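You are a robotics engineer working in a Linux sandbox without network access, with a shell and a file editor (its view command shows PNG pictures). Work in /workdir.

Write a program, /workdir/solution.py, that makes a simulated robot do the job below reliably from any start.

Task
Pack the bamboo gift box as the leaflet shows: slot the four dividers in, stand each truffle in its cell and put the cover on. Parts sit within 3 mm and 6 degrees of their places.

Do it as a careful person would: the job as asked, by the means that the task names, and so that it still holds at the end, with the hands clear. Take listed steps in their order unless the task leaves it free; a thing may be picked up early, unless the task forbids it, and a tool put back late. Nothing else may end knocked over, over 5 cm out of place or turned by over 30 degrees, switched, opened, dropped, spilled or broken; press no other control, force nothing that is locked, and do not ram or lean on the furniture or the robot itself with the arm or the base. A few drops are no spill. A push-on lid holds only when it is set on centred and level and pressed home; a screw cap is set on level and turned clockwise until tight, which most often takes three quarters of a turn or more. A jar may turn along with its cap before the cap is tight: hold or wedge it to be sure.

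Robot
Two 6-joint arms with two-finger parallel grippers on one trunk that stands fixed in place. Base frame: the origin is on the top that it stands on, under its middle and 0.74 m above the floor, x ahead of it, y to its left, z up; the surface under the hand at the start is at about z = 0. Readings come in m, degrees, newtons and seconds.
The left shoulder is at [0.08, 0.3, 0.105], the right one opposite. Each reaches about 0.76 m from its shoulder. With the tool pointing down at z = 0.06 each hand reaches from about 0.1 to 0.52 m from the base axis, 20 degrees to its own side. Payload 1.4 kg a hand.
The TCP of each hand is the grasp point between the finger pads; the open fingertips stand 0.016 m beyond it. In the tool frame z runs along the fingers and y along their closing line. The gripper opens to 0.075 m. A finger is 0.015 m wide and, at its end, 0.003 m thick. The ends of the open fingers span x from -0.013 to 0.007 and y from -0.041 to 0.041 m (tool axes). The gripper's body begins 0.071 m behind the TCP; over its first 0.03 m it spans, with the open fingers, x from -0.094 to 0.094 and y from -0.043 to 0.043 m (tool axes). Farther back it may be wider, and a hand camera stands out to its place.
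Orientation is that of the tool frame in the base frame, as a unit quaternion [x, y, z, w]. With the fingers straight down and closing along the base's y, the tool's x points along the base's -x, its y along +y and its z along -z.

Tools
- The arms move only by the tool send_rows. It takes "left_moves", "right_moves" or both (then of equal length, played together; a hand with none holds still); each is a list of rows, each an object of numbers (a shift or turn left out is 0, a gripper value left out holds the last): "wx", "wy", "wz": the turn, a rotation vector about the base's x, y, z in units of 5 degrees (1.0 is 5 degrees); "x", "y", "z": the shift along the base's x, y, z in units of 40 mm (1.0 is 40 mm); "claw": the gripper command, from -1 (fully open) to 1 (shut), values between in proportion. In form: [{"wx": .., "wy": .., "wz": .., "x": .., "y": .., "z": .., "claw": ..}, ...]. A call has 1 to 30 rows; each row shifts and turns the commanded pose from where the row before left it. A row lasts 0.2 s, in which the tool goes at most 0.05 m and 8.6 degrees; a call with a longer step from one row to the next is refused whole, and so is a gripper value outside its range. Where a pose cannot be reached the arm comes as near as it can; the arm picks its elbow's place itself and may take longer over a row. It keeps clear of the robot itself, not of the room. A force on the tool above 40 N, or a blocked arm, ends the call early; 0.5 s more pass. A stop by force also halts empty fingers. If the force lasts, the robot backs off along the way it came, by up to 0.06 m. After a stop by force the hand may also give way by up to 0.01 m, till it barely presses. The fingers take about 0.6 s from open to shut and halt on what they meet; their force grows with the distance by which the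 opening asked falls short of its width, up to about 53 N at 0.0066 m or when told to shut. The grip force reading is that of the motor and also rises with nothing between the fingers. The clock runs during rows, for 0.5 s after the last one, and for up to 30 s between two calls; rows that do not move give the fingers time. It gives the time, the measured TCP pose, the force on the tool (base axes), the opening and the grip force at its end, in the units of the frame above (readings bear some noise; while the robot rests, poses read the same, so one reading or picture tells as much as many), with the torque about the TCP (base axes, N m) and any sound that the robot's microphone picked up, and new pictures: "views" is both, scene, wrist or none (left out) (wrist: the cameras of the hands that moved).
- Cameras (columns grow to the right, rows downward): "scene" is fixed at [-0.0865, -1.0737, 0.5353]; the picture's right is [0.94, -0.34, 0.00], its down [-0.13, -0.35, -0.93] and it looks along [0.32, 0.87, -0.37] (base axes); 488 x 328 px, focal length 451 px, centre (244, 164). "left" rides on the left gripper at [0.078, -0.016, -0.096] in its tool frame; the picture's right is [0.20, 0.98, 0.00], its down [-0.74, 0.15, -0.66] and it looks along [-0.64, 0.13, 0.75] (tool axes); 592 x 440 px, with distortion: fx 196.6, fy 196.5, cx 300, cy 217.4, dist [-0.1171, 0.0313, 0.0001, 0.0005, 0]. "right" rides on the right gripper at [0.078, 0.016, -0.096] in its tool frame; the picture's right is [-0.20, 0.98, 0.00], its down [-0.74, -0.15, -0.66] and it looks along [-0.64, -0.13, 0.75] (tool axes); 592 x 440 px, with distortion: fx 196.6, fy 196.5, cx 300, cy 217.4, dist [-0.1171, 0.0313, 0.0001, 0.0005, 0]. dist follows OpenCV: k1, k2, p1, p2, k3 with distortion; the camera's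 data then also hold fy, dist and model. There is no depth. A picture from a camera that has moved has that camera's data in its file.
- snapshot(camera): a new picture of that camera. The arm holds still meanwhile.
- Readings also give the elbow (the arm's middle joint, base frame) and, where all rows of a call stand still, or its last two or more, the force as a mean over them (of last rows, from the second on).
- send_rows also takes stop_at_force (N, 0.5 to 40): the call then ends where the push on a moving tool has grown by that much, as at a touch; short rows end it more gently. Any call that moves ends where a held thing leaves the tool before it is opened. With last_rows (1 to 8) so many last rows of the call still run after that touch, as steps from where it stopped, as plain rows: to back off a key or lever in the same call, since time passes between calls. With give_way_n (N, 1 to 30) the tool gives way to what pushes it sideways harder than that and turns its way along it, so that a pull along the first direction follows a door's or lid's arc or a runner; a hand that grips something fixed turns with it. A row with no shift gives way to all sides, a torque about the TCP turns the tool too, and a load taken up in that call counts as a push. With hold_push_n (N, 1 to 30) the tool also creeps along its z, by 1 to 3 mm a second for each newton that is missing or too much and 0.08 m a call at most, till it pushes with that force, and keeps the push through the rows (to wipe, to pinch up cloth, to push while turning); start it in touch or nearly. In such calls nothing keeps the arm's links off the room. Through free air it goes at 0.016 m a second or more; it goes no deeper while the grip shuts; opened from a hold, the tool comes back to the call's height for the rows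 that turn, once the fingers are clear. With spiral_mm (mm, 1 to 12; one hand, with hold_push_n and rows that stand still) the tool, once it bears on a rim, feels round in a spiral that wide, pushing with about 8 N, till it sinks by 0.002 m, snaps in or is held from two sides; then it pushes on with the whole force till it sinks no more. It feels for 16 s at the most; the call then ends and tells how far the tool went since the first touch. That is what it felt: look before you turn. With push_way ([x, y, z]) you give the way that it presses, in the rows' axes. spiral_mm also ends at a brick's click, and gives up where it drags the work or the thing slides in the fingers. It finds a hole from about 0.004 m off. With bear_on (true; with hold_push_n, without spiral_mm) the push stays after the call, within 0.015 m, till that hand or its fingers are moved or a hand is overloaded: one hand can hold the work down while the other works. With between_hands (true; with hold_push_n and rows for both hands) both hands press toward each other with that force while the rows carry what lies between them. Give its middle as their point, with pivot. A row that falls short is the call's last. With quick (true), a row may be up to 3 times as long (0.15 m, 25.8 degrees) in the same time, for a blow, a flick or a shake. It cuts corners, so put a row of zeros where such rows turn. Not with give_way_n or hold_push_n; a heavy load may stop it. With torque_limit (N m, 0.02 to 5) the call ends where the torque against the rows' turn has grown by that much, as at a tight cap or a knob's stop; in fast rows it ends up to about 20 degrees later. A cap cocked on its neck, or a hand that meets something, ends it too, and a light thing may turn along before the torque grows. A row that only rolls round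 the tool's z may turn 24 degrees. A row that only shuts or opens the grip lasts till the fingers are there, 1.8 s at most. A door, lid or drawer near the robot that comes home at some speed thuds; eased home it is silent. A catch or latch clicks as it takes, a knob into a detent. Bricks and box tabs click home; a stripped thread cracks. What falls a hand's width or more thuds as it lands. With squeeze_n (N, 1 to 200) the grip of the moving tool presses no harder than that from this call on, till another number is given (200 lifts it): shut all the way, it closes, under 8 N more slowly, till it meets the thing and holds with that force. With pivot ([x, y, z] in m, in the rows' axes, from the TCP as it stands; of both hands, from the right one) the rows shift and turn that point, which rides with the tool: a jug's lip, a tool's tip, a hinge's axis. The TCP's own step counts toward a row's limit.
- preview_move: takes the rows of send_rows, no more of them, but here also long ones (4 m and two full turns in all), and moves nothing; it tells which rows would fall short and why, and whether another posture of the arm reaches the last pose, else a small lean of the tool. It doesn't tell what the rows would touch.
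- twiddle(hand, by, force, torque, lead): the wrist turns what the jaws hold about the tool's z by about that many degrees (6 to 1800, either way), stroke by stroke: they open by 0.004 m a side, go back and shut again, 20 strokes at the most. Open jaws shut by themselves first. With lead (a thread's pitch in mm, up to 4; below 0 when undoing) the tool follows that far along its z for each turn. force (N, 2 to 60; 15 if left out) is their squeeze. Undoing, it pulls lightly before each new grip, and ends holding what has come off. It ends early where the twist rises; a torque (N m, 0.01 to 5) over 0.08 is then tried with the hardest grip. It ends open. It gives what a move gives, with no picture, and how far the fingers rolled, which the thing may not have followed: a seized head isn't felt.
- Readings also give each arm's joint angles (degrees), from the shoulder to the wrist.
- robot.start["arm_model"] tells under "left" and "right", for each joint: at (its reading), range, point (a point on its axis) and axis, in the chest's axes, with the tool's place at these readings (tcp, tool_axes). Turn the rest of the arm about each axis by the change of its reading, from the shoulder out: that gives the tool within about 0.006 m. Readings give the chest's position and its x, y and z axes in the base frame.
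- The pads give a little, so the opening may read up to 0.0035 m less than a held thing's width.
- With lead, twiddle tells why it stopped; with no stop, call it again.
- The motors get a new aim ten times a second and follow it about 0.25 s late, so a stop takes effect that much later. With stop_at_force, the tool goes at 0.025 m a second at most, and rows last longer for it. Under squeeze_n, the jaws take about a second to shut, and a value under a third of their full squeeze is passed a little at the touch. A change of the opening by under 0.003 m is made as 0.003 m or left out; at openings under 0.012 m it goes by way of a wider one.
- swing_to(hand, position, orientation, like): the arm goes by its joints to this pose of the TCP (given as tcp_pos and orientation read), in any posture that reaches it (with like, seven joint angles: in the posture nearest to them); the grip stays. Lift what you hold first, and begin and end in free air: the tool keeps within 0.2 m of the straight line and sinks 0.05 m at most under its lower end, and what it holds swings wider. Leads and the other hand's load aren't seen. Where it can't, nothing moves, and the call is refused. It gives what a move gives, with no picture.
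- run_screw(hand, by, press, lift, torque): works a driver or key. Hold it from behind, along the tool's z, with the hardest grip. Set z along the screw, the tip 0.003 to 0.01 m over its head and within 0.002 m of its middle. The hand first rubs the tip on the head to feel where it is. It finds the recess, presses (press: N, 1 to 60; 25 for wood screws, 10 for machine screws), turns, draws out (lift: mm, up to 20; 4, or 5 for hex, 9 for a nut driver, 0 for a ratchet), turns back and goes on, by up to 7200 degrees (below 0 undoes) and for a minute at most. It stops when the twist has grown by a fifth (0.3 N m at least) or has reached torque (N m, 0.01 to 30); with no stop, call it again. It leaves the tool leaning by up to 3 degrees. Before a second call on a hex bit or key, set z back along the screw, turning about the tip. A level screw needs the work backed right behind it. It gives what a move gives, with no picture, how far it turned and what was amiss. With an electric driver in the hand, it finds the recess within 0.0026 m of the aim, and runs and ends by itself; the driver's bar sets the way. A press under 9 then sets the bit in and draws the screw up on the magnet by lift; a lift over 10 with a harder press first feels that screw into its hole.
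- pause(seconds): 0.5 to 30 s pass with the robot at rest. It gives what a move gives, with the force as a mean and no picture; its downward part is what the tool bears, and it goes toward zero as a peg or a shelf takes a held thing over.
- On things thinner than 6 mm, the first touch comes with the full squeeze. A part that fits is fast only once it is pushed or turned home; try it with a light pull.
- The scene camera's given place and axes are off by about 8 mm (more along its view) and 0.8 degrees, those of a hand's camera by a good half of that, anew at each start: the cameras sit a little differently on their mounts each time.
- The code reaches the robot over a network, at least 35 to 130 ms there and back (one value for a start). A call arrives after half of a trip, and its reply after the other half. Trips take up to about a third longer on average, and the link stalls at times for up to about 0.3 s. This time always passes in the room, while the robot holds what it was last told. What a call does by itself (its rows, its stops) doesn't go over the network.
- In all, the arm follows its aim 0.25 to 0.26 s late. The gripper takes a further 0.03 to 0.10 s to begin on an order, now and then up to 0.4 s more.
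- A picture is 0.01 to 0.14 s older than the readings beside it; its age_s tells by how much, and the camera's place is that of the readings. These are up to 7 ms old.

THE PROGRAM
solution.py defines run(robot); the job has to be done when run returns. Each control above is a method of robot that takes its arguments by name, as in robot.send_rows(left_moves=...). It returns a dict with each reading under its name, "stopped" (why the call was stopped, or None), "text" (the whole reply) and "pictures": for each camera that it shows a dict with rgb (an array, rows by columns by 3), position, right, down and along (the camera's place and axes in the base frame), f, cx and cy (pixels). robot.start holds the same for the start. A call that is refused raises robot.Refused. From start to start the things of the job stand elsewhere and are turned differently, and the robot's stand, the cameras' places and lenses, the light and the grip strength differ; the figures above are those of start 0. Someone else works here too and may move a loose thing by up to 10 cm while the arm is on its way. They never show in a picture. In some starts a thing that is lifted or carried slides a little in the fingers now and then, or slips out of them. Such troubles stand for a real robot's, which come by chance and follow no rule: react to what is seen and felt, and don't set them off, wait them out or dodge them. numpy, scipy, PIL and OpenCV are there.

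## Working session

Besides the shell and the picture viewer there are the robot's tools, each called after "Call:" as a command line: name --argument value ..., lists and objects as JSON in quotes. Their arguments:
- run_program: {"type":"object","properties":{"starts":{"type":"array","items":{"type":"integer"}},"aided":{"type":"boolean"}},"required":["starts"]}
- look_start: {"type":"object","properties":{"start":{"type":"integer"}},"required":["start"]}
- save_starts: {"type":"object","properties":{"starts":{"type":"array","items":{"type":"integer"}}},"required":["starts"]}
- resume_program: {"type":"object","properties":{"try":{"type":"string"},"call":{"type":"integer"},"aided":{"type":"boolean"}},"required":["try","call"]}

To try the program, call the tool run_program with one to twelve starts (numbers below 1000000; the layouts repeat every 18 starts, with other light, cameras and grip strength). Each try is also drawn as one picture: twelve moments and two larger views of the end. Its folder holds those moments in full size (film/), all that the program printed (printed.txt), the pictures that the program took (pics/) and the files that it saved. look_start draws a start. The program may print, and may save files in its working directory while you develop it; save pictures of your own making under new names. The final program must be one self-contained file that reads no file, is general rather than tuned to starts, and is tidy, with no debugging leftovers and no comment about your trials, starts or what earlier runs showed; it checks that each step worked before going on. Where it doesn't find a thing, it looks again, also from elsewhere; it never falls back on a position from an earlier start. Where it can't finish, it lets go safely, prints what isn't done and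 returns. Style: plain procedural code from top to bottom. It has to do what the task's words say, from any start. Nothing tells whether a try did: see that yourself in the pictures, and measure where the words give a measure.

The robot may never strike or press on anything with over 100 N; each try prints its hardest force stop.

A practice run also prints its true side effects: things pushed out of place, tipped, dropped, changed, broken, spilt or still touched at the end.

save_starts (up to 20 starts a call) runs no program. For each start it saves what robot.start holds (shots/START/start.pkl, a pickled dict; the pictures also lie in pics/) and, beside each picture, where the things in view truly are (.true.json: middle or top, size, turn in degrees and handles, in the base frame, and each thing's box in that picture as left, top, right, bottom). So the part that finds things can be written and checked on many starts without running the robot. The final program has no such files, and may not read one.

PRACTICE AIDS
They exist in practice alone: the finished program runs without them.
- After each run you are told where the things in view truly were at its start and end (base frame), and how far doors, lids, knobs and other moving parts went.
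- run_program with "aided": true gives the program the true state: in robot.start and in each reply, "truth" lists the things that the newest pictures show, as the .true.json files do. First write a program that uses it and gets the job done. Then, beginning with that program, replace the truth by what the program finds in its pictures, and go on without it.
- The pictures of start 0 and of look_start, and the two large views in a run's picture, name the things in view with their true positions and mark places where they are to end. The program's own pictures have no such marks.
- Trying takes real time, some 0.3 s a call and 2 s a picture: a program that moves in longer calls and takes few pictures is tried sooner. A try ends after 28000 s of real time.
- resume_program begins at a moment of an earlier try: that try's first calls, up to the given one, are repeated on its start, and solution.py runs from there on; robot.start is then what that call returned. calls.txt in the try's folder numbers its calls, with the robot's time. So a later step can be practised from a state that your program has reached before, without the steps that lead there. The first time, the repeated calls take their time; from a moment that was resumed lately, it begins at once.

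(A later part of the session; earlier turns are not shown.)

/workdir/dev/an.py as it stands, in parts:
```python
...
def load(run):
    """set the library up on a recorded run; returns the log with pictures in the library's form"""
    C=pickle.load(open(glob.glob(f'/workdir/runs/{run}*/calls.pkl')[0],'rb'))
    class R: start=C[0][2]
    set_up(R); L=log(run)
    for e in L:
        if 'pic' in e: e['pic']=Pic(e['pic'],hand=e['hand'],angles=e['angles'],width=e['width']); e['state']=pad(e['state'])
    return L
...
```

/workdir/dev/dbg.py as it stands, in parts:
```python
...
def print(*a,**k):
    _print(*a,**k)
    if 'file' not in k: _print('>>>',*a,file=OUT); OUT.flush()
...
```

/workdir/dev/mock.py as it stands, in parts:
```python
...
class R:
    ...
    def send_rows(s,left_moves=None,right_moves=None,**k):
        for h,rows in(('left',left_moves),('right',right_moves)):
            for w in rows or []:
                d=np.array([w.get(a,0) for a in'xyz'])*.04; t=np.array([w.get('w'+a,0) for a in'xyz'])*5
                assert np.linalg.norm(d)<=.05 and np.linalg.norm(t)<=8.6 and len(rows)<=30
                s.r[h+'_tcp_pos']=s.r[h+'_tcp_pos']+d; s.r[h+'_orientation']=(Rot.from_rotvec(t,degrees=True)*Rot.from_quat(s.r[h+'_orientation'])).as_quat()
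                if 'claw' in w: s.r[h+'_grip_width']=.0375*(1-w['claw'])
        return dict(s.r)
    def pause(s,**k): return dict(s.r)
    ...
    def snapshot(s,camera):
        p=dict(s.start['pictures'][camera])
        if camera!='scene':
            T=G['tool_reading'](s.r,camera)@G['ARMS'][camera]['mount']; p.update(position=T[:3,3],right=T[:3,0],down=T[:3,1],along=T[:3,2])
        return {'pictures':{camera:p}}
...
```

Call:
resume_program --try "029_start3" --call 389 --aided true

```text
start 3: the program ran to its end; ended at 435 s after 13 calls; force stops 0; side effects: cb dark3 broken; picture: runs/031_start3/film.png
truly, at the start (base frame, m): bamboo gift box middle [0.354, -0.019, 0.013], turned -89.0 degrees; notched divider middle [0.231, 0.199, 0.021], turned -98.0 degrees; notched divider middle [0.267, 0.194, 0.021], turned -98.0 degrees; notched divider middle [0.302, 0.189, 0.021], turned -98.0 degrees; notched divider middle [0.338, 0.184, 0.021], turned -98.0 degrees; dark chocolate truffle middle [0.47, -0.234, 0.014], turned 48.0 degrees; dark chocolate truffle middle [0.189, 0.033, 0.014], turned 21.0 degrees; dark chocolate truffle middle [0.328, -0.381, 0.013], turned -160.0 degrees; dark chocolate truffle middle [0.282, -0.313, 0.02], turned 46.0 degrees; white chocolate truffle middle [0.125, 0.029, 0.014], turned -109.0 degrees; white chocolate truffle middle [0.16, -0.295, 0.014], turned 8.0 degrees; white chocolate truffle middle [0.409, -0.409, 0.014], turned 22.0 degrees; white chocolate truffle middle [0.199, -0.142, 0.014], turned 12.0 degrees; pink chocolate truffle middle [0.281, -0.257, 0.02], turned -131.0 degrees; clear box cover middle [0.569, 0.282, 0.03], turned -57.0 degrees; slate board middle [0.333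, -0.27, 0.003], turned -90.0 degrees
truly, at the end (base frame, m): bamboo gift box middle [0.353, -0.018, 0.013], turned -89.0 degrees; notched divider middle [0.352, 0.007, 0.017], turned 1.0 degrees; notched divider middle [0.353, -0.042, 0.017], turned 1.0 degrees; notched divider middle [0.377, -0.017, 0.017], turned -89.0 degrees; notched divider middle [0.328, -0.018, 0.017], turned -89.0 degrees; dark chocolate truffle middle [0.47, -0.234, 0.014], turned 48.0 degrees; dark chocolate truffle middle [0.189, 0.033, 0.014], turned 21.0 degrees; dark chocolate truffle middle [0.307, -0.067, 0.022], turned -16.0 degrees; dark chocolate truffle middle [0.282, -0.312, 0.02], turned 45.0 degrees; white chocolate truffle middle [0.125, 0.029, 0.014], turned -109.0 degrees; white chocolate truffle middle [0.16, -0.295, 0.014], turned 8.0 degrees; white chocolate truffle middle [0.303, -0.018, 0.022], turned 129.0 degrees; white chocolate truffle middle [0.199, -0.142, 0.014], turned 12.0 degrees; pink chocolate truffle middle [0.281, -0.257, 0.02], turned -131.0 degrees; clear box cover middle [0.569, 0.282, 0.03], turned -57.0 degrees; slate board middle [0.333, -0.27, 0.003], turned -90.0 degrees
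426.1 0.024 4.7 [0.2811, -0.3107, 0.0283] None []
[{'name': 'dark chocolate truffle', 'centre': [0.282, -0.312, 0.02], 'size': [0.027, 0.027, 0.028], 'yaw': 45.0, 'tilt': 0, 'foot_top_z': [0.006, 0.034]}]
427.2 0.024 0.0 [0.2811, -0.3106, 0.0283] None []
428.3 0.024 0.1 [0.2811, -0.3106, 0.0283] None []
429.3 0.024 0.1 [0.2811, -0.3106, 0.0283] None []
430.4 0.024 0.0 [0.2811, -0.3106, 0.0283] None []
[{'name': 'dark chocolate truffle', 'centre': [0.282, -0.312, 0.02], 'size': [0.027, 0.027, 0.028], 'yaw': 45.0, 'tilt': 0, 'foot_top_z': [0.006, 0.034]}]
431.2 0.024 0.1 [0.282, -0.3107, 0.03] stopped in row 1 (right hand): the held thing left the tool; the commanded pose is now the measured one ['stopped in row 1 (right hand): the held thing left the tool; the commanded pose is now the measured one']
431.9 0.024 0.0 [0.2822, -0.3104, 0.0316] None []
432.7 0.024 0.1 [0.2822, -0.3107, 0.0364] None []
433.4 0.024 0.0 [0.2816, -0.3109, 0.0403] None []
434.1 0.024 0.1 [0.2817, -0.3101, 0.0437] None []
434.9 0.024 0.0 [0.2822, -0.3106, 0.0483] None []
[{'name': 'dark chocolate truffle', 'centre': [0.282, -0.312, 0.02], 'size': [0.027, 0.027, 0.028], 'yaw': 45.0, 'tilt': 0, 'foot_top_z': [0.006, 0.034]}]
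```

```bash
cd /workdir; cat > solution.py <<'E'
import pickle
def run(robot):
    R=[]
    def g(h,w,dz=None,**k):
        row={"claw":1-w/37.5}
        if dz: row['z']=dz
        r=robot.send_rows(**{h+'_moves':[row]},**k); return r['time_s'],r[h+'_grip_width']*1e3,r[h+'_gripper_force']
    def snap(h):
        s=robot.snapshot(camera=h); p=s['pictures'][h]; return s['taken'],p.get('age_s'),p['rgb'][170:310,160:440].copy()
    s=0.001
    for h,st,w in [('left',38,24.3),('left',38,23.5),('left',38,23),('left',38,25),('left',38.5,25),('left',38.5,24)]:
        a=g(h,st,squeeze_n=1); p0=snap(h); s=-s
        b=g(h,w,s,squeeze_n=1); P=[snap(h) for i in range(14)]
        r=robot.pause(seconds=.5); c=(r['time_s'],r[h+'_grip_width']*1e3); P.append(snap(h))
        print(h,st,w,a,b,c,P[0][:2],P[1][:2]); R.append((h,st,w,a,b,c,p0,P))
    pickle.dump(R,open('g.pkl','wb'))
E
```

```text
(no output)
```

Call:
resume_program --try "029_start3" --call 389 --aided true

```text
start 3: the program ran to its end; ended at 451 s after 114 calls; force stops 0; side effects: cb dark3 broken; picture: runs/032_start3/film.png
truly, at the start (base frame, m): bamboo gift box middle [0.354, -0.019, 0.013], turned -89.0 degrees; notched divider middle [0.231, 0.199, 0.021], turned -98.0 degrees; notched divider middle [0.267, 0.194, 0.021], turned -98.0 degrees; notched divider middle [0.302, 0.189, 0.021], turned -98.0 degrees; notched divider middle [0.338, 0.184, 0.021], turned -98.0 degrees; dark chocolate truffle middle [0.47, -0.234, 0.014], turned 48.0 degrees; dark chocolate truffle middle [0.189, 0.033, 0.014], turned 21.0 degrees; dark chocolate truffle middle [0.328, -0.381, 0.013], turned -160.0 degrees; dark chocolate truffle middle [0.282, -0.313, 0.02], turned 46.0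 degrees; white chocolate truffle middle [0.125, 0.029, 0.014], turned -109.0 degrees; white chocolate truffle middle [0.16, -0.295, 0.014], turned 8.0 degrees; white chocolate truffle middle [0.409, -0.409, 0.014], turned 22.0 degrees; white chocolate truffle middle [0.199, -0.142, 0.014], turned 12.0 degrees; pink chocolate truffle middle [0.281, -0.257, 0.02], turned -131.0 degrees; clear box cover middle [0.569, 0.282, 0.03], turned -57.0 degrees; slate board middle [0.333, -0.27, 0.003], turned -90.0 degrees
truly, at the end (base frame, m): bamboo gift box middle [0.353, -0.018, 0.013], turned -89.0 degrees; notched divider middle [0.352, 0.007, 0.017], turned 1.0 degrees; notched divider middle [0.353, -0.042, 0.017], turned 1.0 degrees; notched divider middle [0.377, -0.017, 0.017], turned -89.0 degrees; notched divider middle [0.328, -0.018, 0.017], turned -89.0 degrees; dark chocolate truffle middle [0.47, -0.234, 0.014], turned 48.0 degrees; dark chocolate truffle middle [0.189, 0.033, 0.014], turned 21.0 degrees; dark chocolate truffle middle [0.307, -0.067, 0.022], turned -16.0 degrees; dark chocolate truffle middle [0.282, -0.312, 0.02], turned 45.0 degrees; white chocolate truffle middle [0.125, 0.029, 0.014], turned -109.0 degrees; white chocolate truffle middle [0.16, -0.295, 0.014], turned 8.0 degrees; white chocolate truffle middle [0.303, -0.018, 0.022], turned 129.0 degrees; white chocolate truffle middle [0.199, -0.142, 0.014], turned 12.0 degrees; pink chocolate truffle middle [0.281, -0.257, 0.02], turned -131.0 degrees; clear box cover middle [0.569, 0.282, 0.03], turned -57.0 degrees; slate board middle [0.333, -0.27, 0.003], turned -90.0 degrees
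left 38 24.3 (426.9, 38.199999999999996, 0.1) (428.4, 22.2, 0.0) (430.1, 22.0) ('', 0.096) ('', 0.079)
left 38 23.5 (431.1, 38.0, 0.0) (432.5, 23.0, 0.1) (434.3, 23.0) ('', 0.097) ('', 0.09)
left 38 23 (435.2, 38.0, 0.1) (436.6, 23.0, 0.0) (438.4, 23.0) ('', 0.074) ('', 0.091)
left 38 25 (439.4, 38.0, 0.0) (440.6, 23.0, 0.1) (442.4, 22.700000000000003) ('', 0.068) ('', 0.085)
left 38.5 25 (443.4, 38.699999999999996, 0.0) (444.8, 23.8, 0.1) (446.5, 23.8) ('', 0.082) ('', 0.075)
left 38.5 24 (447.5, 38.699999999999996, 0.0) (449.1, 22.700000000000003, 0.0) (450.9, 22.700000000000003) ('', 0.096) ('', 0.089)
```

```bash
cd /workdir; cat > solution.py <<'E'
import pickle
def run(robot):
    R=[]
    def g(h,w,dz=None,**k):
        row={"claw":1-w/37.5}
        if dz: row['z']=dz
        r=robot.send_rows(**{h+'_moves':[row]},**k); return r['time_s'],round(r[h+'_grip_width']*1e3,1),r[h+'_gripper_force']
    s=0.06
    for h,st,w in [('left',38,24.3),('left',38,23.5),('left',38,23),('left',38,25),('left',38.5,25),('left',38.5,24),('left',60,24),('left',60,0),('left',32,24),('left',33,24),('left',34,24),('left',35,24)]:
        a=g(h,st,squeeze_n=1); s=-s
        b=[g(h,w,s,squeeze_n=1)]
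        for i in range(3):
            s=-s; r=robot.send_rows(left_moves=[{'z':s}]); b.append((r['time_s'],round(r[h+'_grip_width']*1e3,1)))
        print(h,st,w,a,b)
E
```

```text
(no output)
```

Call:
resume_program --try "029_start3" --call 389 --aided true

```text
start 3: the program ran to its end; ended at 476 s after 60 calls; force stops 0; side effects: cb dark3 broken; picture: runs/033_start3/film.png
truly, at the start (base frame, m): bamboo gift box middle [0.354, -0.019, 0.013], turned -89.0 degrees; notched divider middle [0.231, 0.199, 0.021], turned -98.0 degrees; notched divider middle [0.267, 0.194, 0.021], turned -98.0 degrees; notched divider middle [0.302, 0.189, 0.021], turned -98.0 degrees; notched divider middle [0.338, 0.184, 0.021], turned -98.0 degrees; dark chocolate truffle middle [0.47, -0.234, 0.014], turned 48.0 degrees; dark chocolate truffle middle [0.189, 0.033, 0.014], turned 21.0 degrees; dark chocolate truffle middle [0.328, -0.381, 0.013], turned -160.0 degrees; dark chocolate truffle middle [0.282, -0.313, 0.02], turned 46.0 degrees; white chocolate truffle middle [0.125, 0.029, 0.014], turned -109.0 degrees; white chocolate truffle middle [0.16, -0.295, 0.014], turned 8.0 degrees; white chocolate truffle middle [0.409, -0.409, 0.014], turned 22.0 degrees; white chocolate truffle middle [0.199, -0.142, 0.014], turned 12.0 degrees; pink chocolate truffle middle [0.281, -0.257, 0.02], turned -131.0 degrees; clear box cover middle [0.569, 0.282, 0.03], turned -57.0 degrees; slate board middle [0.333, -0.27, 0.003], turned -90.0 degrees
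truly, at the end (base frame, m): bamboo gift box middle [0.353, -0.018, 0.013], turned -89.0 degrees; notched divider middle [0.352, 0.007, 0.017], turned 1.0 degrees; notched divider middle [0.353, -0.042, 0.017], turned 1.0 degrees; notched divider middle [0.377, -0.017, 0.017], turned -89.0 degrees; notched divider middle [0.328, -0.018, 0.017], turned -89.0 degrees; dark chocolate truffle middle [0.47, -0.234, 0.014], turned 48.0 degrees; dark chocolate truffle middle [0.189, 0.033, 0.014], turned 21.0 degrees; dark chocolate truffle middle [0.307, -0.067, 0.022], turned -16.0 degrees; dark chocolate truffle middle [0.282, -0.312, 0.02], turned 45.0 degrees; white chocolate truffle middle [0.125, 0.029, 0.014], turned -109.0 degrees; white chocolate truffle middle [0.16, -0.295, 0.014], turned 8.0 degrees; white chocolate truffle middle [0.303, -0.018, 0.022], turned 129.0 degrees; white chocolate truffle middle [0.199, -0.142, 0.014], turned 12.0 degrees; pink chocolate truffle middle [0.281, -0.257, 0.02], turned -131.0 degrees; clear box cover middle [0.569, 0.282, 0.03], turned -57.0 degrees; slate board middle [0.333, -0.27, 0.003], turned -90.0 degrees
left 38 24.3 (426.9, 38.2, 0.1) [(427.7, 29.3, 0.1), (428.4, 23.2), (429.2, 23.2), (429.9, 23.2)]
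left 38 23.5 (430.9, 38.2, 0.1) [(431.6, 28.3, 0.0), (432.3, 22.2), (433.1, 22.2), (433.8, 22.2)]
left 38 23 (434.8, 38.2, 0.0) [(435.5, 29.3, 0.1), (436.2, 23.2), (437.0, 23.2), (437.7, 23.2)]
left 38 25 (438.6, 38.2, 0.0) [(439.9, 23.2, 0.1), (440.6, 23.2), (441.4, 23.2), (442.1, 23.2)]
left 38.5 25 (443.0, 38.2, 0.0) [(444.3, 23.2, 0.1), (445.0, 23.2), (445.8, 23.2), (446.5, 23.2)]
left 38.5 24 (447.4, 38.2, 0.1) [(448.7, 23.2, 0.0), (449.4, 23.2), (450.1, 23.2), (450.9, 23.2)]
left 60 24 (451.8, 60.2, 0.0) [(452.7, 48.3, 0.1), (453.5, 36.2), (454.3, 24.3), (455.0, 24.3)]
left 60 0 (455.9, 60.2, 0.0) [(456.7, 50.3, 0.1), (457.4, 40.5), (458.2, 26.2), (459.1, 14.3)]
left 32 24 (460.0, 32.3, 0.2) [(460.8, 22.2, 0.1), (461.5, 22.2), (462.3, 22.2), (463.0, 22.2)]
left 33 24 (463.9, 33.3, 0.1) [(464.7, 23.2, 0.1), (465.4, 23.2), (466.2, 23.2), (466.9, 23.2)]
left 34 24 (467.8, 34.3, 0.1) [(469.1, 24.3, 0.1), (469.8, 24.3), (470.6, 24.3), (471.3, 24.3)]
left 35 24 (472.2, 35.2, 0.1) [(473.5, 23.2, 0.1), (474.2, 23.2), (474.9, 23.2), (475.7, 23.2)]
```

```bash
cd /workdir; cat > solution.py <<'E'
import pickle
def run(robot):
    R=[]
    def g(h,w,dz=None,**k):
        row={"claw":1-w/37.5}
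        if dz: row['z']=dz
        r=robot.send_rows(**{h+'_moves':[row]},**k); return r['time_s'],r[h+'_grip_width']*1e3,r[h+'_gripper_force']
    def snap(h):
        s=robot.snapshot(camera=h); p=s['pictures'][h]; return s['taken'],p.get('age_s'),p['rgb'][170:310,160:440].copy()
    s=0.1
    for h,st,w,sq in [('left',55,24.3,1),('left',55,0,1),('left',50,23.5,1),('left',50,25,1),('left',60,24,5)]:
        a=g(h,st,squeeze_n=200); p0=snap(h); s=-s
        b=g(h,w,s,squeeze_n=sq); P=[snap(h) for i in range(28)]
        r=robot.pause(seconds=.5); c=(r['time_s'],r[h+'_grip_width']*1e3); P.append(snap(h))
        print(h,st,w,a,b,c,P[0][:2],P[1][:2]); R.append((h,st,w,a,b,c,p0,P))
    pickle.dump(R,open('g.pkl','wb'))
E
```

```text
(no output)
```

Call:
resume_program --try "029_start3" --call 389

```text
start 3: the program ran to its end; ended at 451 s after 165 calls; force stops 0; side effects: cb dark3 broken; picture: runs/034_start3/film.png
truly, at the start (base frame, m): bamboo gift box middle [0.354, -0.019, 0.013], turned -89.0 degrees; notched divider middle [0.231, 0.199, 0.021], turned -98.0 degrees; notched divider middle [0.267, 0.194, 0.021], turned -98.0 degrees; notched divider middle [0.302, 0.189, 0.021], turned -98.0 degrees; notched divider middle [0.338, 0.184, 0.021], turned -98.0 degrees; dark chocolate truffle middle [0.47, -0.234, 0.014], turned 48.0 degrees; dark chocolate truffle middle [0.189, 0.033, 0.014], turned 21.0 degrees; dark chocolate truffle middle [0.328, -0.381, 0.013], turned -160.0 degrees; dark chocolate truffle middle [0.282, -0.313, 0.02], turned 46.0 degrees; white chocolate truffle middle [0.125, 0.029, 0.014], turned -109.0 degrees; white chocolate truffle middle [0.16, -0.295, 0.014], turned 8.0 degrees; white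 chocolate truffle middle [0.409, -0.409, 0.014], turned 22.0 degrees; white chocolate truffle middle [0.199, -0.142, 0.014], turned 12.0 degrees; pink chocolate truffle middle [0.281, -0.257, 0.02], turned -131.0 degrees; clear box cover middle [0.569, 0.282, 0.03], turned -57.0 degrees; slate board middle [0.333, -0.27, 0.003], turned -90.0 degrees
truly, at the end (base frame, m): bamboo gift box middle [0.353, -0.018, 0.013], turned -89.0 degrees; notched divider middle [0.352, 0.007, 0.017], turned 1.0 degrees; notched divider middle [0.353, -0.042, 0.017], turned 1.0 degrees; notched divider middle [0.377, -0.017, 0.017], turned -89.0 degrees; notched divider middle [0.328, -0.018, 0.017], turned -89.0 degrees; dark chocolate truffle middle [0.47, -0.234, 0.014], turned 48.0 degrees; dark chocolate truffle middle [0.189, 0.033, 0.014], turned 21.0 degrees; dark chocolate truffle middle [0.307, -0.067, 0.022], turned -16.0 degrees; dark chocolate truffle middle [0.282, -0.312, 0.02], turned 45.0 degrees; white chocolate truffle middle [0.125, 0.029, 0.014], turned -109.0 degrees; white chocolate truffle middle [0.16, -0.295, 0.014], turned 8.0 degrees; white chocolate truffle middle [0.303, -0.018, 0.022], turned 129.0 degrees; white chocolate truffle middle [0.199, -0.142, 0.014], turned 12.0 degrees; pink chocolate truffle middle [0.281, -0.257, 0.02], turned -131.0 degrees; clear box cover middle [0.569, 0.282, 0.03], turned -57.0 degrees; slate board middle [0.333, -0.27, 0.003], turned -90.0 degrees
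left 55 24.3 (426.9, 55.300000000000004, 0.1) (428.4, 36.2, 0.1) (430.9, 24.299999999999997) ('', 0.073) ('', 0.099)
left 55 0 (431.9, 55.300000000000004, 0.0) (433.3, 37.0, 0.0) (435.9, 0.0) ('', 0.072) ('', 0.099)
left 50 23.5 (437.1, 50.0, 0.0) (438.4, 35.0, 0.1) (440.9, 23.0) ('', 0.075) ('', 0.068)
left 50 25 (441.9, 50.0, 0.1) (443.4, 32.0, 0.1) (446.0, 23.0) ('', 0.077) ('', 0.094)
left 60 24 (446.9, 60.0, 0.1) (448.3, 42.0, 0.0) (450.9, 24.0) ('', 0.09) ('', 0.074)
```

```bash
cd /workdir; python - <<'E'
import pickle,numpy as np,cv2
np.set_printoptions(precision=1,suppress=True,linewidth=220)
R=pickle.load(open('runs/034_start3/g.pkl','rb'))
cv2.imwrite('tmp/m.png',cv2.resize(np.hstack([R[0][6][2],R[0][7][0][2],R[0][7][-1][2]]),None,fx=1.5,fy=1.5)[...,::-1])
def gap(im):
    g=im[45:60].mean(2); dark=np.clip((110-g)/60,0,1); x=np.arange(g.shape[1]); c=(dark*x).sum()/dark.sum()
    return (dark*abs(x-c)).sum()/dark.sum()
for h,st,w,a,b,c,p0,P in R:
    g0,g1=gap(p0[2]),gap(P[-1][2]); ws=np.array([a[1]+(gap(p[2])-g0)/(g1-g0)*(c[1]-a[1]) for p in P]); print(st,w,b,ws); print('   ',np.array([p[1]*100 for p in P]))
E
```

```text
55 24.3 (428.4, 36.2, 0.1) [42.5 41.3 37.3 38.8 34.1 36.5 39.8 36.1 34.4 32.9 30.9 29.  29.6 26.5 27.5 24.5 25.  24.2 24.4 25.7 25.2 25.1 24.9 25.3 23.8 26.3 26.8 23.7 24.3]
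    [7.3 9.9 8.3 7.6 6.9 8.6 6.9 8.6 6.9 7.2 9.9 7.2 8.9 8.2 9.8 9.2 8.5 6.8 7.5 6.8 8.5 7.8 9.4 8.8 7.1 8.8 8.1 7.4 7.2]
55 0 (433.3, 37.0, 0.0) [35.8 35.7 34.3 31.7 32.7 32.6 32.  29.9 27.7 29.2 30.4 25.1 27.9 26.6 24.2 23.6 23.  23.6 21.  20.6 22.  20.  17.2 18.6 17.4 18.1 14.5 14.1  0. ]
    [7.2 9.9 9.2 7.5 9.2 8.5 6.8 9.5 7.8 7.2 9.8 8.1 7.5 9.1 7.5 6.8 8.4 6.8 8.4 7.7 7.1 8.7 7.1 9.7 9.  9.7 9.  7.3 7.2]
50 23.5 (438.4, 35.0, 0.1) [35.7 38.  38.7 32.9 32.2 35.5 35.3 30.7 30.4 29.6 30.7 27.6 27.2 25.5 25.8 23.7 24.4 23.2 21.7 24.4 24.  23.5 25.4 21.7 24.1 24.4 24.8 23.4 23. ]
    [ 7.5  6.8  7.5  6.8  8.5  6.8  8.4  6.8  8.4  7.7  9.4  7.7  7.1  8.7  8.   7.4 10.   7.4  9.   8.3 10.   9.3  8.6  9.3  8.6  7.   8.6  6.9  6.8]
50 25 (443.4, 32.0, 0.1) [29.1 30.7 32.1 28.7 26.  27.4 26.5 24.6 24.4 23.6 22.3 21.2 22.5 22.  21.1 22.1 20.7 22.6 21.3 20.2 21.1 21.8 23.7 24.9 23.2 22.2 21.4 21.4 23. ]
    [ 7.7  9.4  8.7  7.1  9.7  8.   7.4 10.   8.4  9.   7.3 10.   8.3  7.6  9.3  7.6  7.   7.6  9.3  9.6  7.9  7.3  8.9  7.2  8.9  8.2  9.9  9.2  8. ]
60 24 (448.3, 42.0, 0.0) [44.6 44.2 46.3 42.3 41.7 40.8 42.2 38.2 37.9 36.8 38.6 35.2 34.5 34.8 38.2 30.6 31.5 32.1 27.8 27.7 29.7 27.8 24.7 25.2 24.7 22.9 25.4 25.6 24. ]
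    [ 9.   7.4  9.   7.3 10.   8.3  9.   8.3 10.   8.3 10.   8.3  9.9  8.3  9.9  9.3  7.6  6.9  8.6  6.9  9.5  8.9  7.2  8.9  8.2  7.5  8.2  7.5  9.7]
```

View /workdir/tmp/m.png

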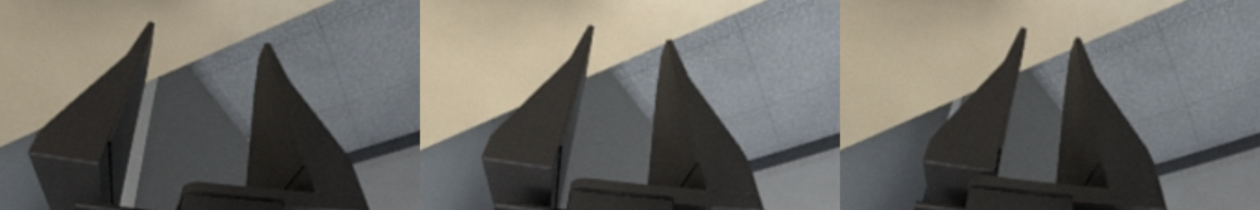

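```bash
cd /workdir; python - <<'E'
import pickle,numpy as np,cv2
np.set_printoptions(precision=1,suppress=True,linewidth=220)
R=pickle.load(open('runs/034_start3/g.pkl','rb'))
def gap(im):
    xs=[]
    for r in range(26,38):
        g=im[r].astype(float).mean(1); top=np.median(g[40:70]); i=np.argmax(g<top*.55); j=i+np.argmax(g[i:]<top*.6)
        seg=g[i-4:i+3]; lo=g[i:i+4].min(); xs.append(i-4+np.clip((seg-lo)/(g[i-6]-lo),0,1)[:np.argmin(seg)+1].sum())
    return np.mean(xs)
for h,st,w,a,b,c,p0,P in R:
    g0,g1=gap(p0[2]),gap(P[-1][2]); ws=np.array([a[1]+(gap(p[2])-g0)/(g1-g0)*(c[1]-a[1]) for p in P]); print(st,w,b,ws)
E
```

```text
55 24.3 (428.4, 36.2, 0.1) [36.  36.  36.  36.  33.1 33.  33.  33.1 30.  30.  30.  27.1 27.1 27.1 27.1 24.3 24.3 24.3 24.3 24.3 24.3 24.3 24.3 24.3 24.3 24.3 24.3 24.3 24.3]
55 0 (433.3, 37.0, 0.0) [37.  37.  37.  34.  34.1 34.1 33.8 31.1 31.1 31.1 30.8 28.2 28.2 28.2 25.2 25.2 25.2 25.1 22.4 22.4 22.4 22.1 19.6 19.6 19.6 19.1 16.8 16.8  0. ]
50 23.5 (438.4, 35.0, 0.1) [34.8 34.8 34.8 31.8 31.8 31.8 31.8 28.9 28.9 28.9 28.9 25.9 25.9 25.9 24.4 23.  23.  23.  23.  23.  23.  23.  23.  23.  23.  23.  23.  23.  23. ]
50 25 (443.4, 32.0, 0.1) [31.8 31.8 31.8 28.9 28.9 28.9 26.5 25.9 25.9 25.9 23.7 23.  23.  23.  23.  23.  23.  23.  23.  23.  23.  23.  25.7 25.9 25.9 23.6 23.  23.  23. ]
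60 24 (448.3, 42.0, 0.0) [41.5 41.5 41.6 38.6 38.6 38.6 38.6 35.6 35.7 35.6 35.7 32.7 32.7 32.7 32.7 29.8 29.8 29.8 27.  27.  27.  27.  24.  24.  24.  24.  24.  24.  24. ]
```

```bash
cd /workdir; cat > solution.py <<'E'
def run(robot):
    def g(h,w,**k):
        r=robot.send_rows(**{h+'_moves':[{"claw":1-w/37.5}]},**k); return round(r[h+'_grip_width']*1e3,1),r[h+'_gripper_force']
    for d in (2.4,3.0):
        out=[]
        for i in range(3):
            w,_=g('left',70,squeeze_n=1)
            for k in range(15):
                v,_=g('left',w-d,squeeze_n=1); out.append(round(w-v,1)); w=v
        print('free',d,out)
    h='right'; g(h,34,squeeze_n=200); g(h,31.6,squeeze_n=1)
    for aim in [25]*4+[24]*6+[23]*6+[22]*4+[21]*2:
        w0,_=g(h,aim+6,squeeze_n=1); w1,f1=g(h,w0-2.4); a=g(h,w1-2.4); r=robot.pause(seconds=3)
        print(aim,w0,w1,f1,a,round(r['right_grip_width']*1e3,1),r['right_gripper_force'])
    g(h,41)
E
```

```text
(no output)
```

Call:
resume_program --try "029_start3" --call 385

```text
start 3: the program ran to its end; ended at 677 s after 187 calls; force stops 0; side effects: cb dark3 broken; picture: runs/035_start3/film.png
truly, at the start (base frame, m): bamboo gift box middle [0.354, -0.019, 0.013], turned -89.0 degrees; notched divider middle [0.231, 0.199, 0.021], turned -98.0 degrees; notched divider middle [0.267, 0.194, 0.021], turned -98.0 degrees; notched divider middle [0.302, 0.189, 0.021], turned -98.0 degrees; notched divider middle [0.338, 0.184, 0.021], turned -98.0 degrees; dark chocolate truffle middle [0.47, -0.234, 0.014], turned 48.0 degrees; dark chocolate truffle middle [0.189, 0.033, 0.014], turned 21.0 degrees; dark chocolate truffle middle [0.328, -0.381, 0.013], turned -160.0 degrees; dark chocolate truffle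 middle [0.282, -0.313, 0.02], turned 46.0 degrees; white chocolate truffle middle [0.125, 0.029, 0.014], turned -109.0 degrees; white chocolate truffle middle [0.16, -0.295, 0.014], turned 8.0 degrees; white chocolate truffle middle [0.409, -0.409, 0.014], turned 22.0 degrees; white chocolate truffle middle [0.199, -0.142, 0.014], turned 12.0 degrees; pink chocolate truffle middle [0.281, -0.257, 0.02], turned -131.0 degrees; clear box cover middle [0.569, 0.282, 0.03], turned -57.0 degrees; slate board middle [0.333, -0.27, 0.003], turned -90.0 degrees
truly, at the end (base frame, m): bamboo gift box middle [0.353, -0.018, 0.013], turned -89.0 degrees; notched divider middle [0.352, 0.007, 0.017], turned 1.0 degrees; notched divider middle [0.353, -0.042, 0.017], turned 1.0 degrees; notched divider middle [0.377, -0.017, 0.017], turned -89.0 degrees; notched divider middle [0.328, -0.018, 0.017], turned -89.0 degrees; dark chocolate truffle middle [0.47, -0.234, 0.014], turned 48.0 degrees; dark chocolate truffle middle [0.189, 0.033, 0.014], turned 21.0 degrees; dark chocolate truffle middle [0.307, -0.067, 0.022], turned -16.0 degrees; dark chocolate truffle middle [0.282, -0.312, 0.02], turned 46.0 degrees; white chocolate truffle middle [0.125, 0.029, 0.014], turned -109.0 degrees; white chocolate truffle middle [0.16, -0.295, 0.014], turned 8.0 degrees; white chocolate truffle middle [0.303, -0.018, 0.022], turned 129.0 degrees; white chocolate truffle middle [0.199, -0.142, 0.014], turned 12.0 degrees; pink chocolate truffle middle [0.281, -0.257, 0.02], turned -131.0 degrees; clear box cover middle [0.569, 0.282, 0.03], turned -57.0 degrees; slate board middle [0.333, -0.27, 0.003], turned -90.0 degrees
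free 2.4 [3.0, 3.0, 3.0, 3.0, 3.0, 3.0, 4.0, 3.0, 4.0, 3.0, 3.0, 3.0, 4.0, 3.0, 4.0, 3.0, 3.0, 3.0, 3.0, 3.0, 3.0, 3.0, 3.0, 3.0, 3.0, 3.0, 3.0, 4.0, 3.0, 4.0, 3.0, 3.0, 3.0, 3.0, 3.0, 4.0, 3.0, 3.0, 3.0, 3.0, 3.0, 3.0, 4.0, 4.0, 4.0]
free 3.0 [3.0, 3.0, 3.0, 4.0, 4.0, 3.0, 3.0, 3.0, 4.0, 4.0, 4.0, 4.0, 4.0, 3.0, 4.0, 3.0, 3.0, 3.0, 4.0, 4.0, 4.0, 3.0, 3.0, 3.0, 3.0, 3.0, 3.0, 4.0, 3.0, 3.0, 3.0, 3.0, 3.0, 3.0, 3.0, 3.0, 3.0, 3.0, 3.0, 3.0, 4.0, 3.0, 4.0, 4.0, 4.0]
25 29.7 25.7 0.0 (24.0, 4.8) 24.0 4.9
25 31.0 27.0 0.0 (24.5, 2.6) 24.5 3.2
25 30.5 26.5 0.1 (23.8, 6.6) 23.8 6.3
25 30.7 26.7 0.1 (24.3, 3.2) 24.3 3.2
24 30.2 26.2 0.2 (23.5, 7.0) 23.5 6.3
24 29.5 25.5 0.1 (21.0, 3.9) 22.5 0.1
24 29.5 25.5 0.1 (22.5, 0.0) 22.5 0.0
24 29.5 25.5 0.0 (21.5, 0.0) 21.5 0.2
24 29.5 26.5 0.1 (22.5, 0.0) 22.5 0.1
24 29.5 26.5 0.0 (23.5, 0.1) 23.5 0.0
23 28.5 24.5 0.0 (20.5, 0.1) 20.5 0.1
23 28.5 24.5 0.1 (20.5, 0.0) 20.5 0.1
23 28.5 24.5 0.1 (20.5, 0.1) 20.5 0.1
23 28.5 24.5 0.1 (20.5, 0.0) 20.5 0.0
23 28.5 24.5 0.0 (20.5, 0.0) 20.5 0.1
23 28.5 24.5 0.1 (20.5, 0.1) 20.5 0.1
22 27.5 23.5 0.1 (20.5, 0.0) 20.5 0.1
22 27.5 23.5 0.1 (20.0, 1.5) 20.0 2.2
22 28.0 24.0 0.0 (20.0, 0.6) 20.0 1.3
22 28.0 24.0 0.1 (20.3, 1.0) 20.3 0.6
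21 27.2 24.3 0.1 (20.3, 0.1) 20.3 0.0
21 27.2 23.2 0.1 (20.5, 0.2) 20.5 0.3
```

```bash
cd /workdir; cat > solution.py <<'E'
import numpy as np
from collections import Counter
def run(robot):
    def g(w,**k):
        w=np.broadcast_to(w,2)
        r=robot.send_rows(left_moves=[{"claw":1-w[0]/37.5}],right_moves=[{"claw":1-w[1]/37.5}],**k); return np.array([r['left_grip_width'],r['right_grip_width']])*1e3
    def rep(t,a):
        a=np.array(a).round(1); print(t,' | '.join(' '.join('%.1fx%d'%x for x in sorted(Counter(c).items())) for c in a.T))
    A=[];B=[];C=[];D=[];E=[];F=[]
    for i in range(8):
        g(41,squeeze_n=200); w=g(28.8,squeeze_n=200); A.append(w)
        v=g(w-2.4,squeeze_n=1); B.append(w-v); w=g(v+3); C.append(w-v); v=g(w-3.3); D.append(w-v); w=g(v+2.4); E.append(w-v); v=g(w-2.4); B.append(w-v); w=g(v+4); F.append(w-v)
    rep('pos28.8',A); rep('-2.4',B); rep('-3.3',D); rep('+2.4',E); rep('+3',C); rep('+4',F)
E
```

```text
(no output)
```

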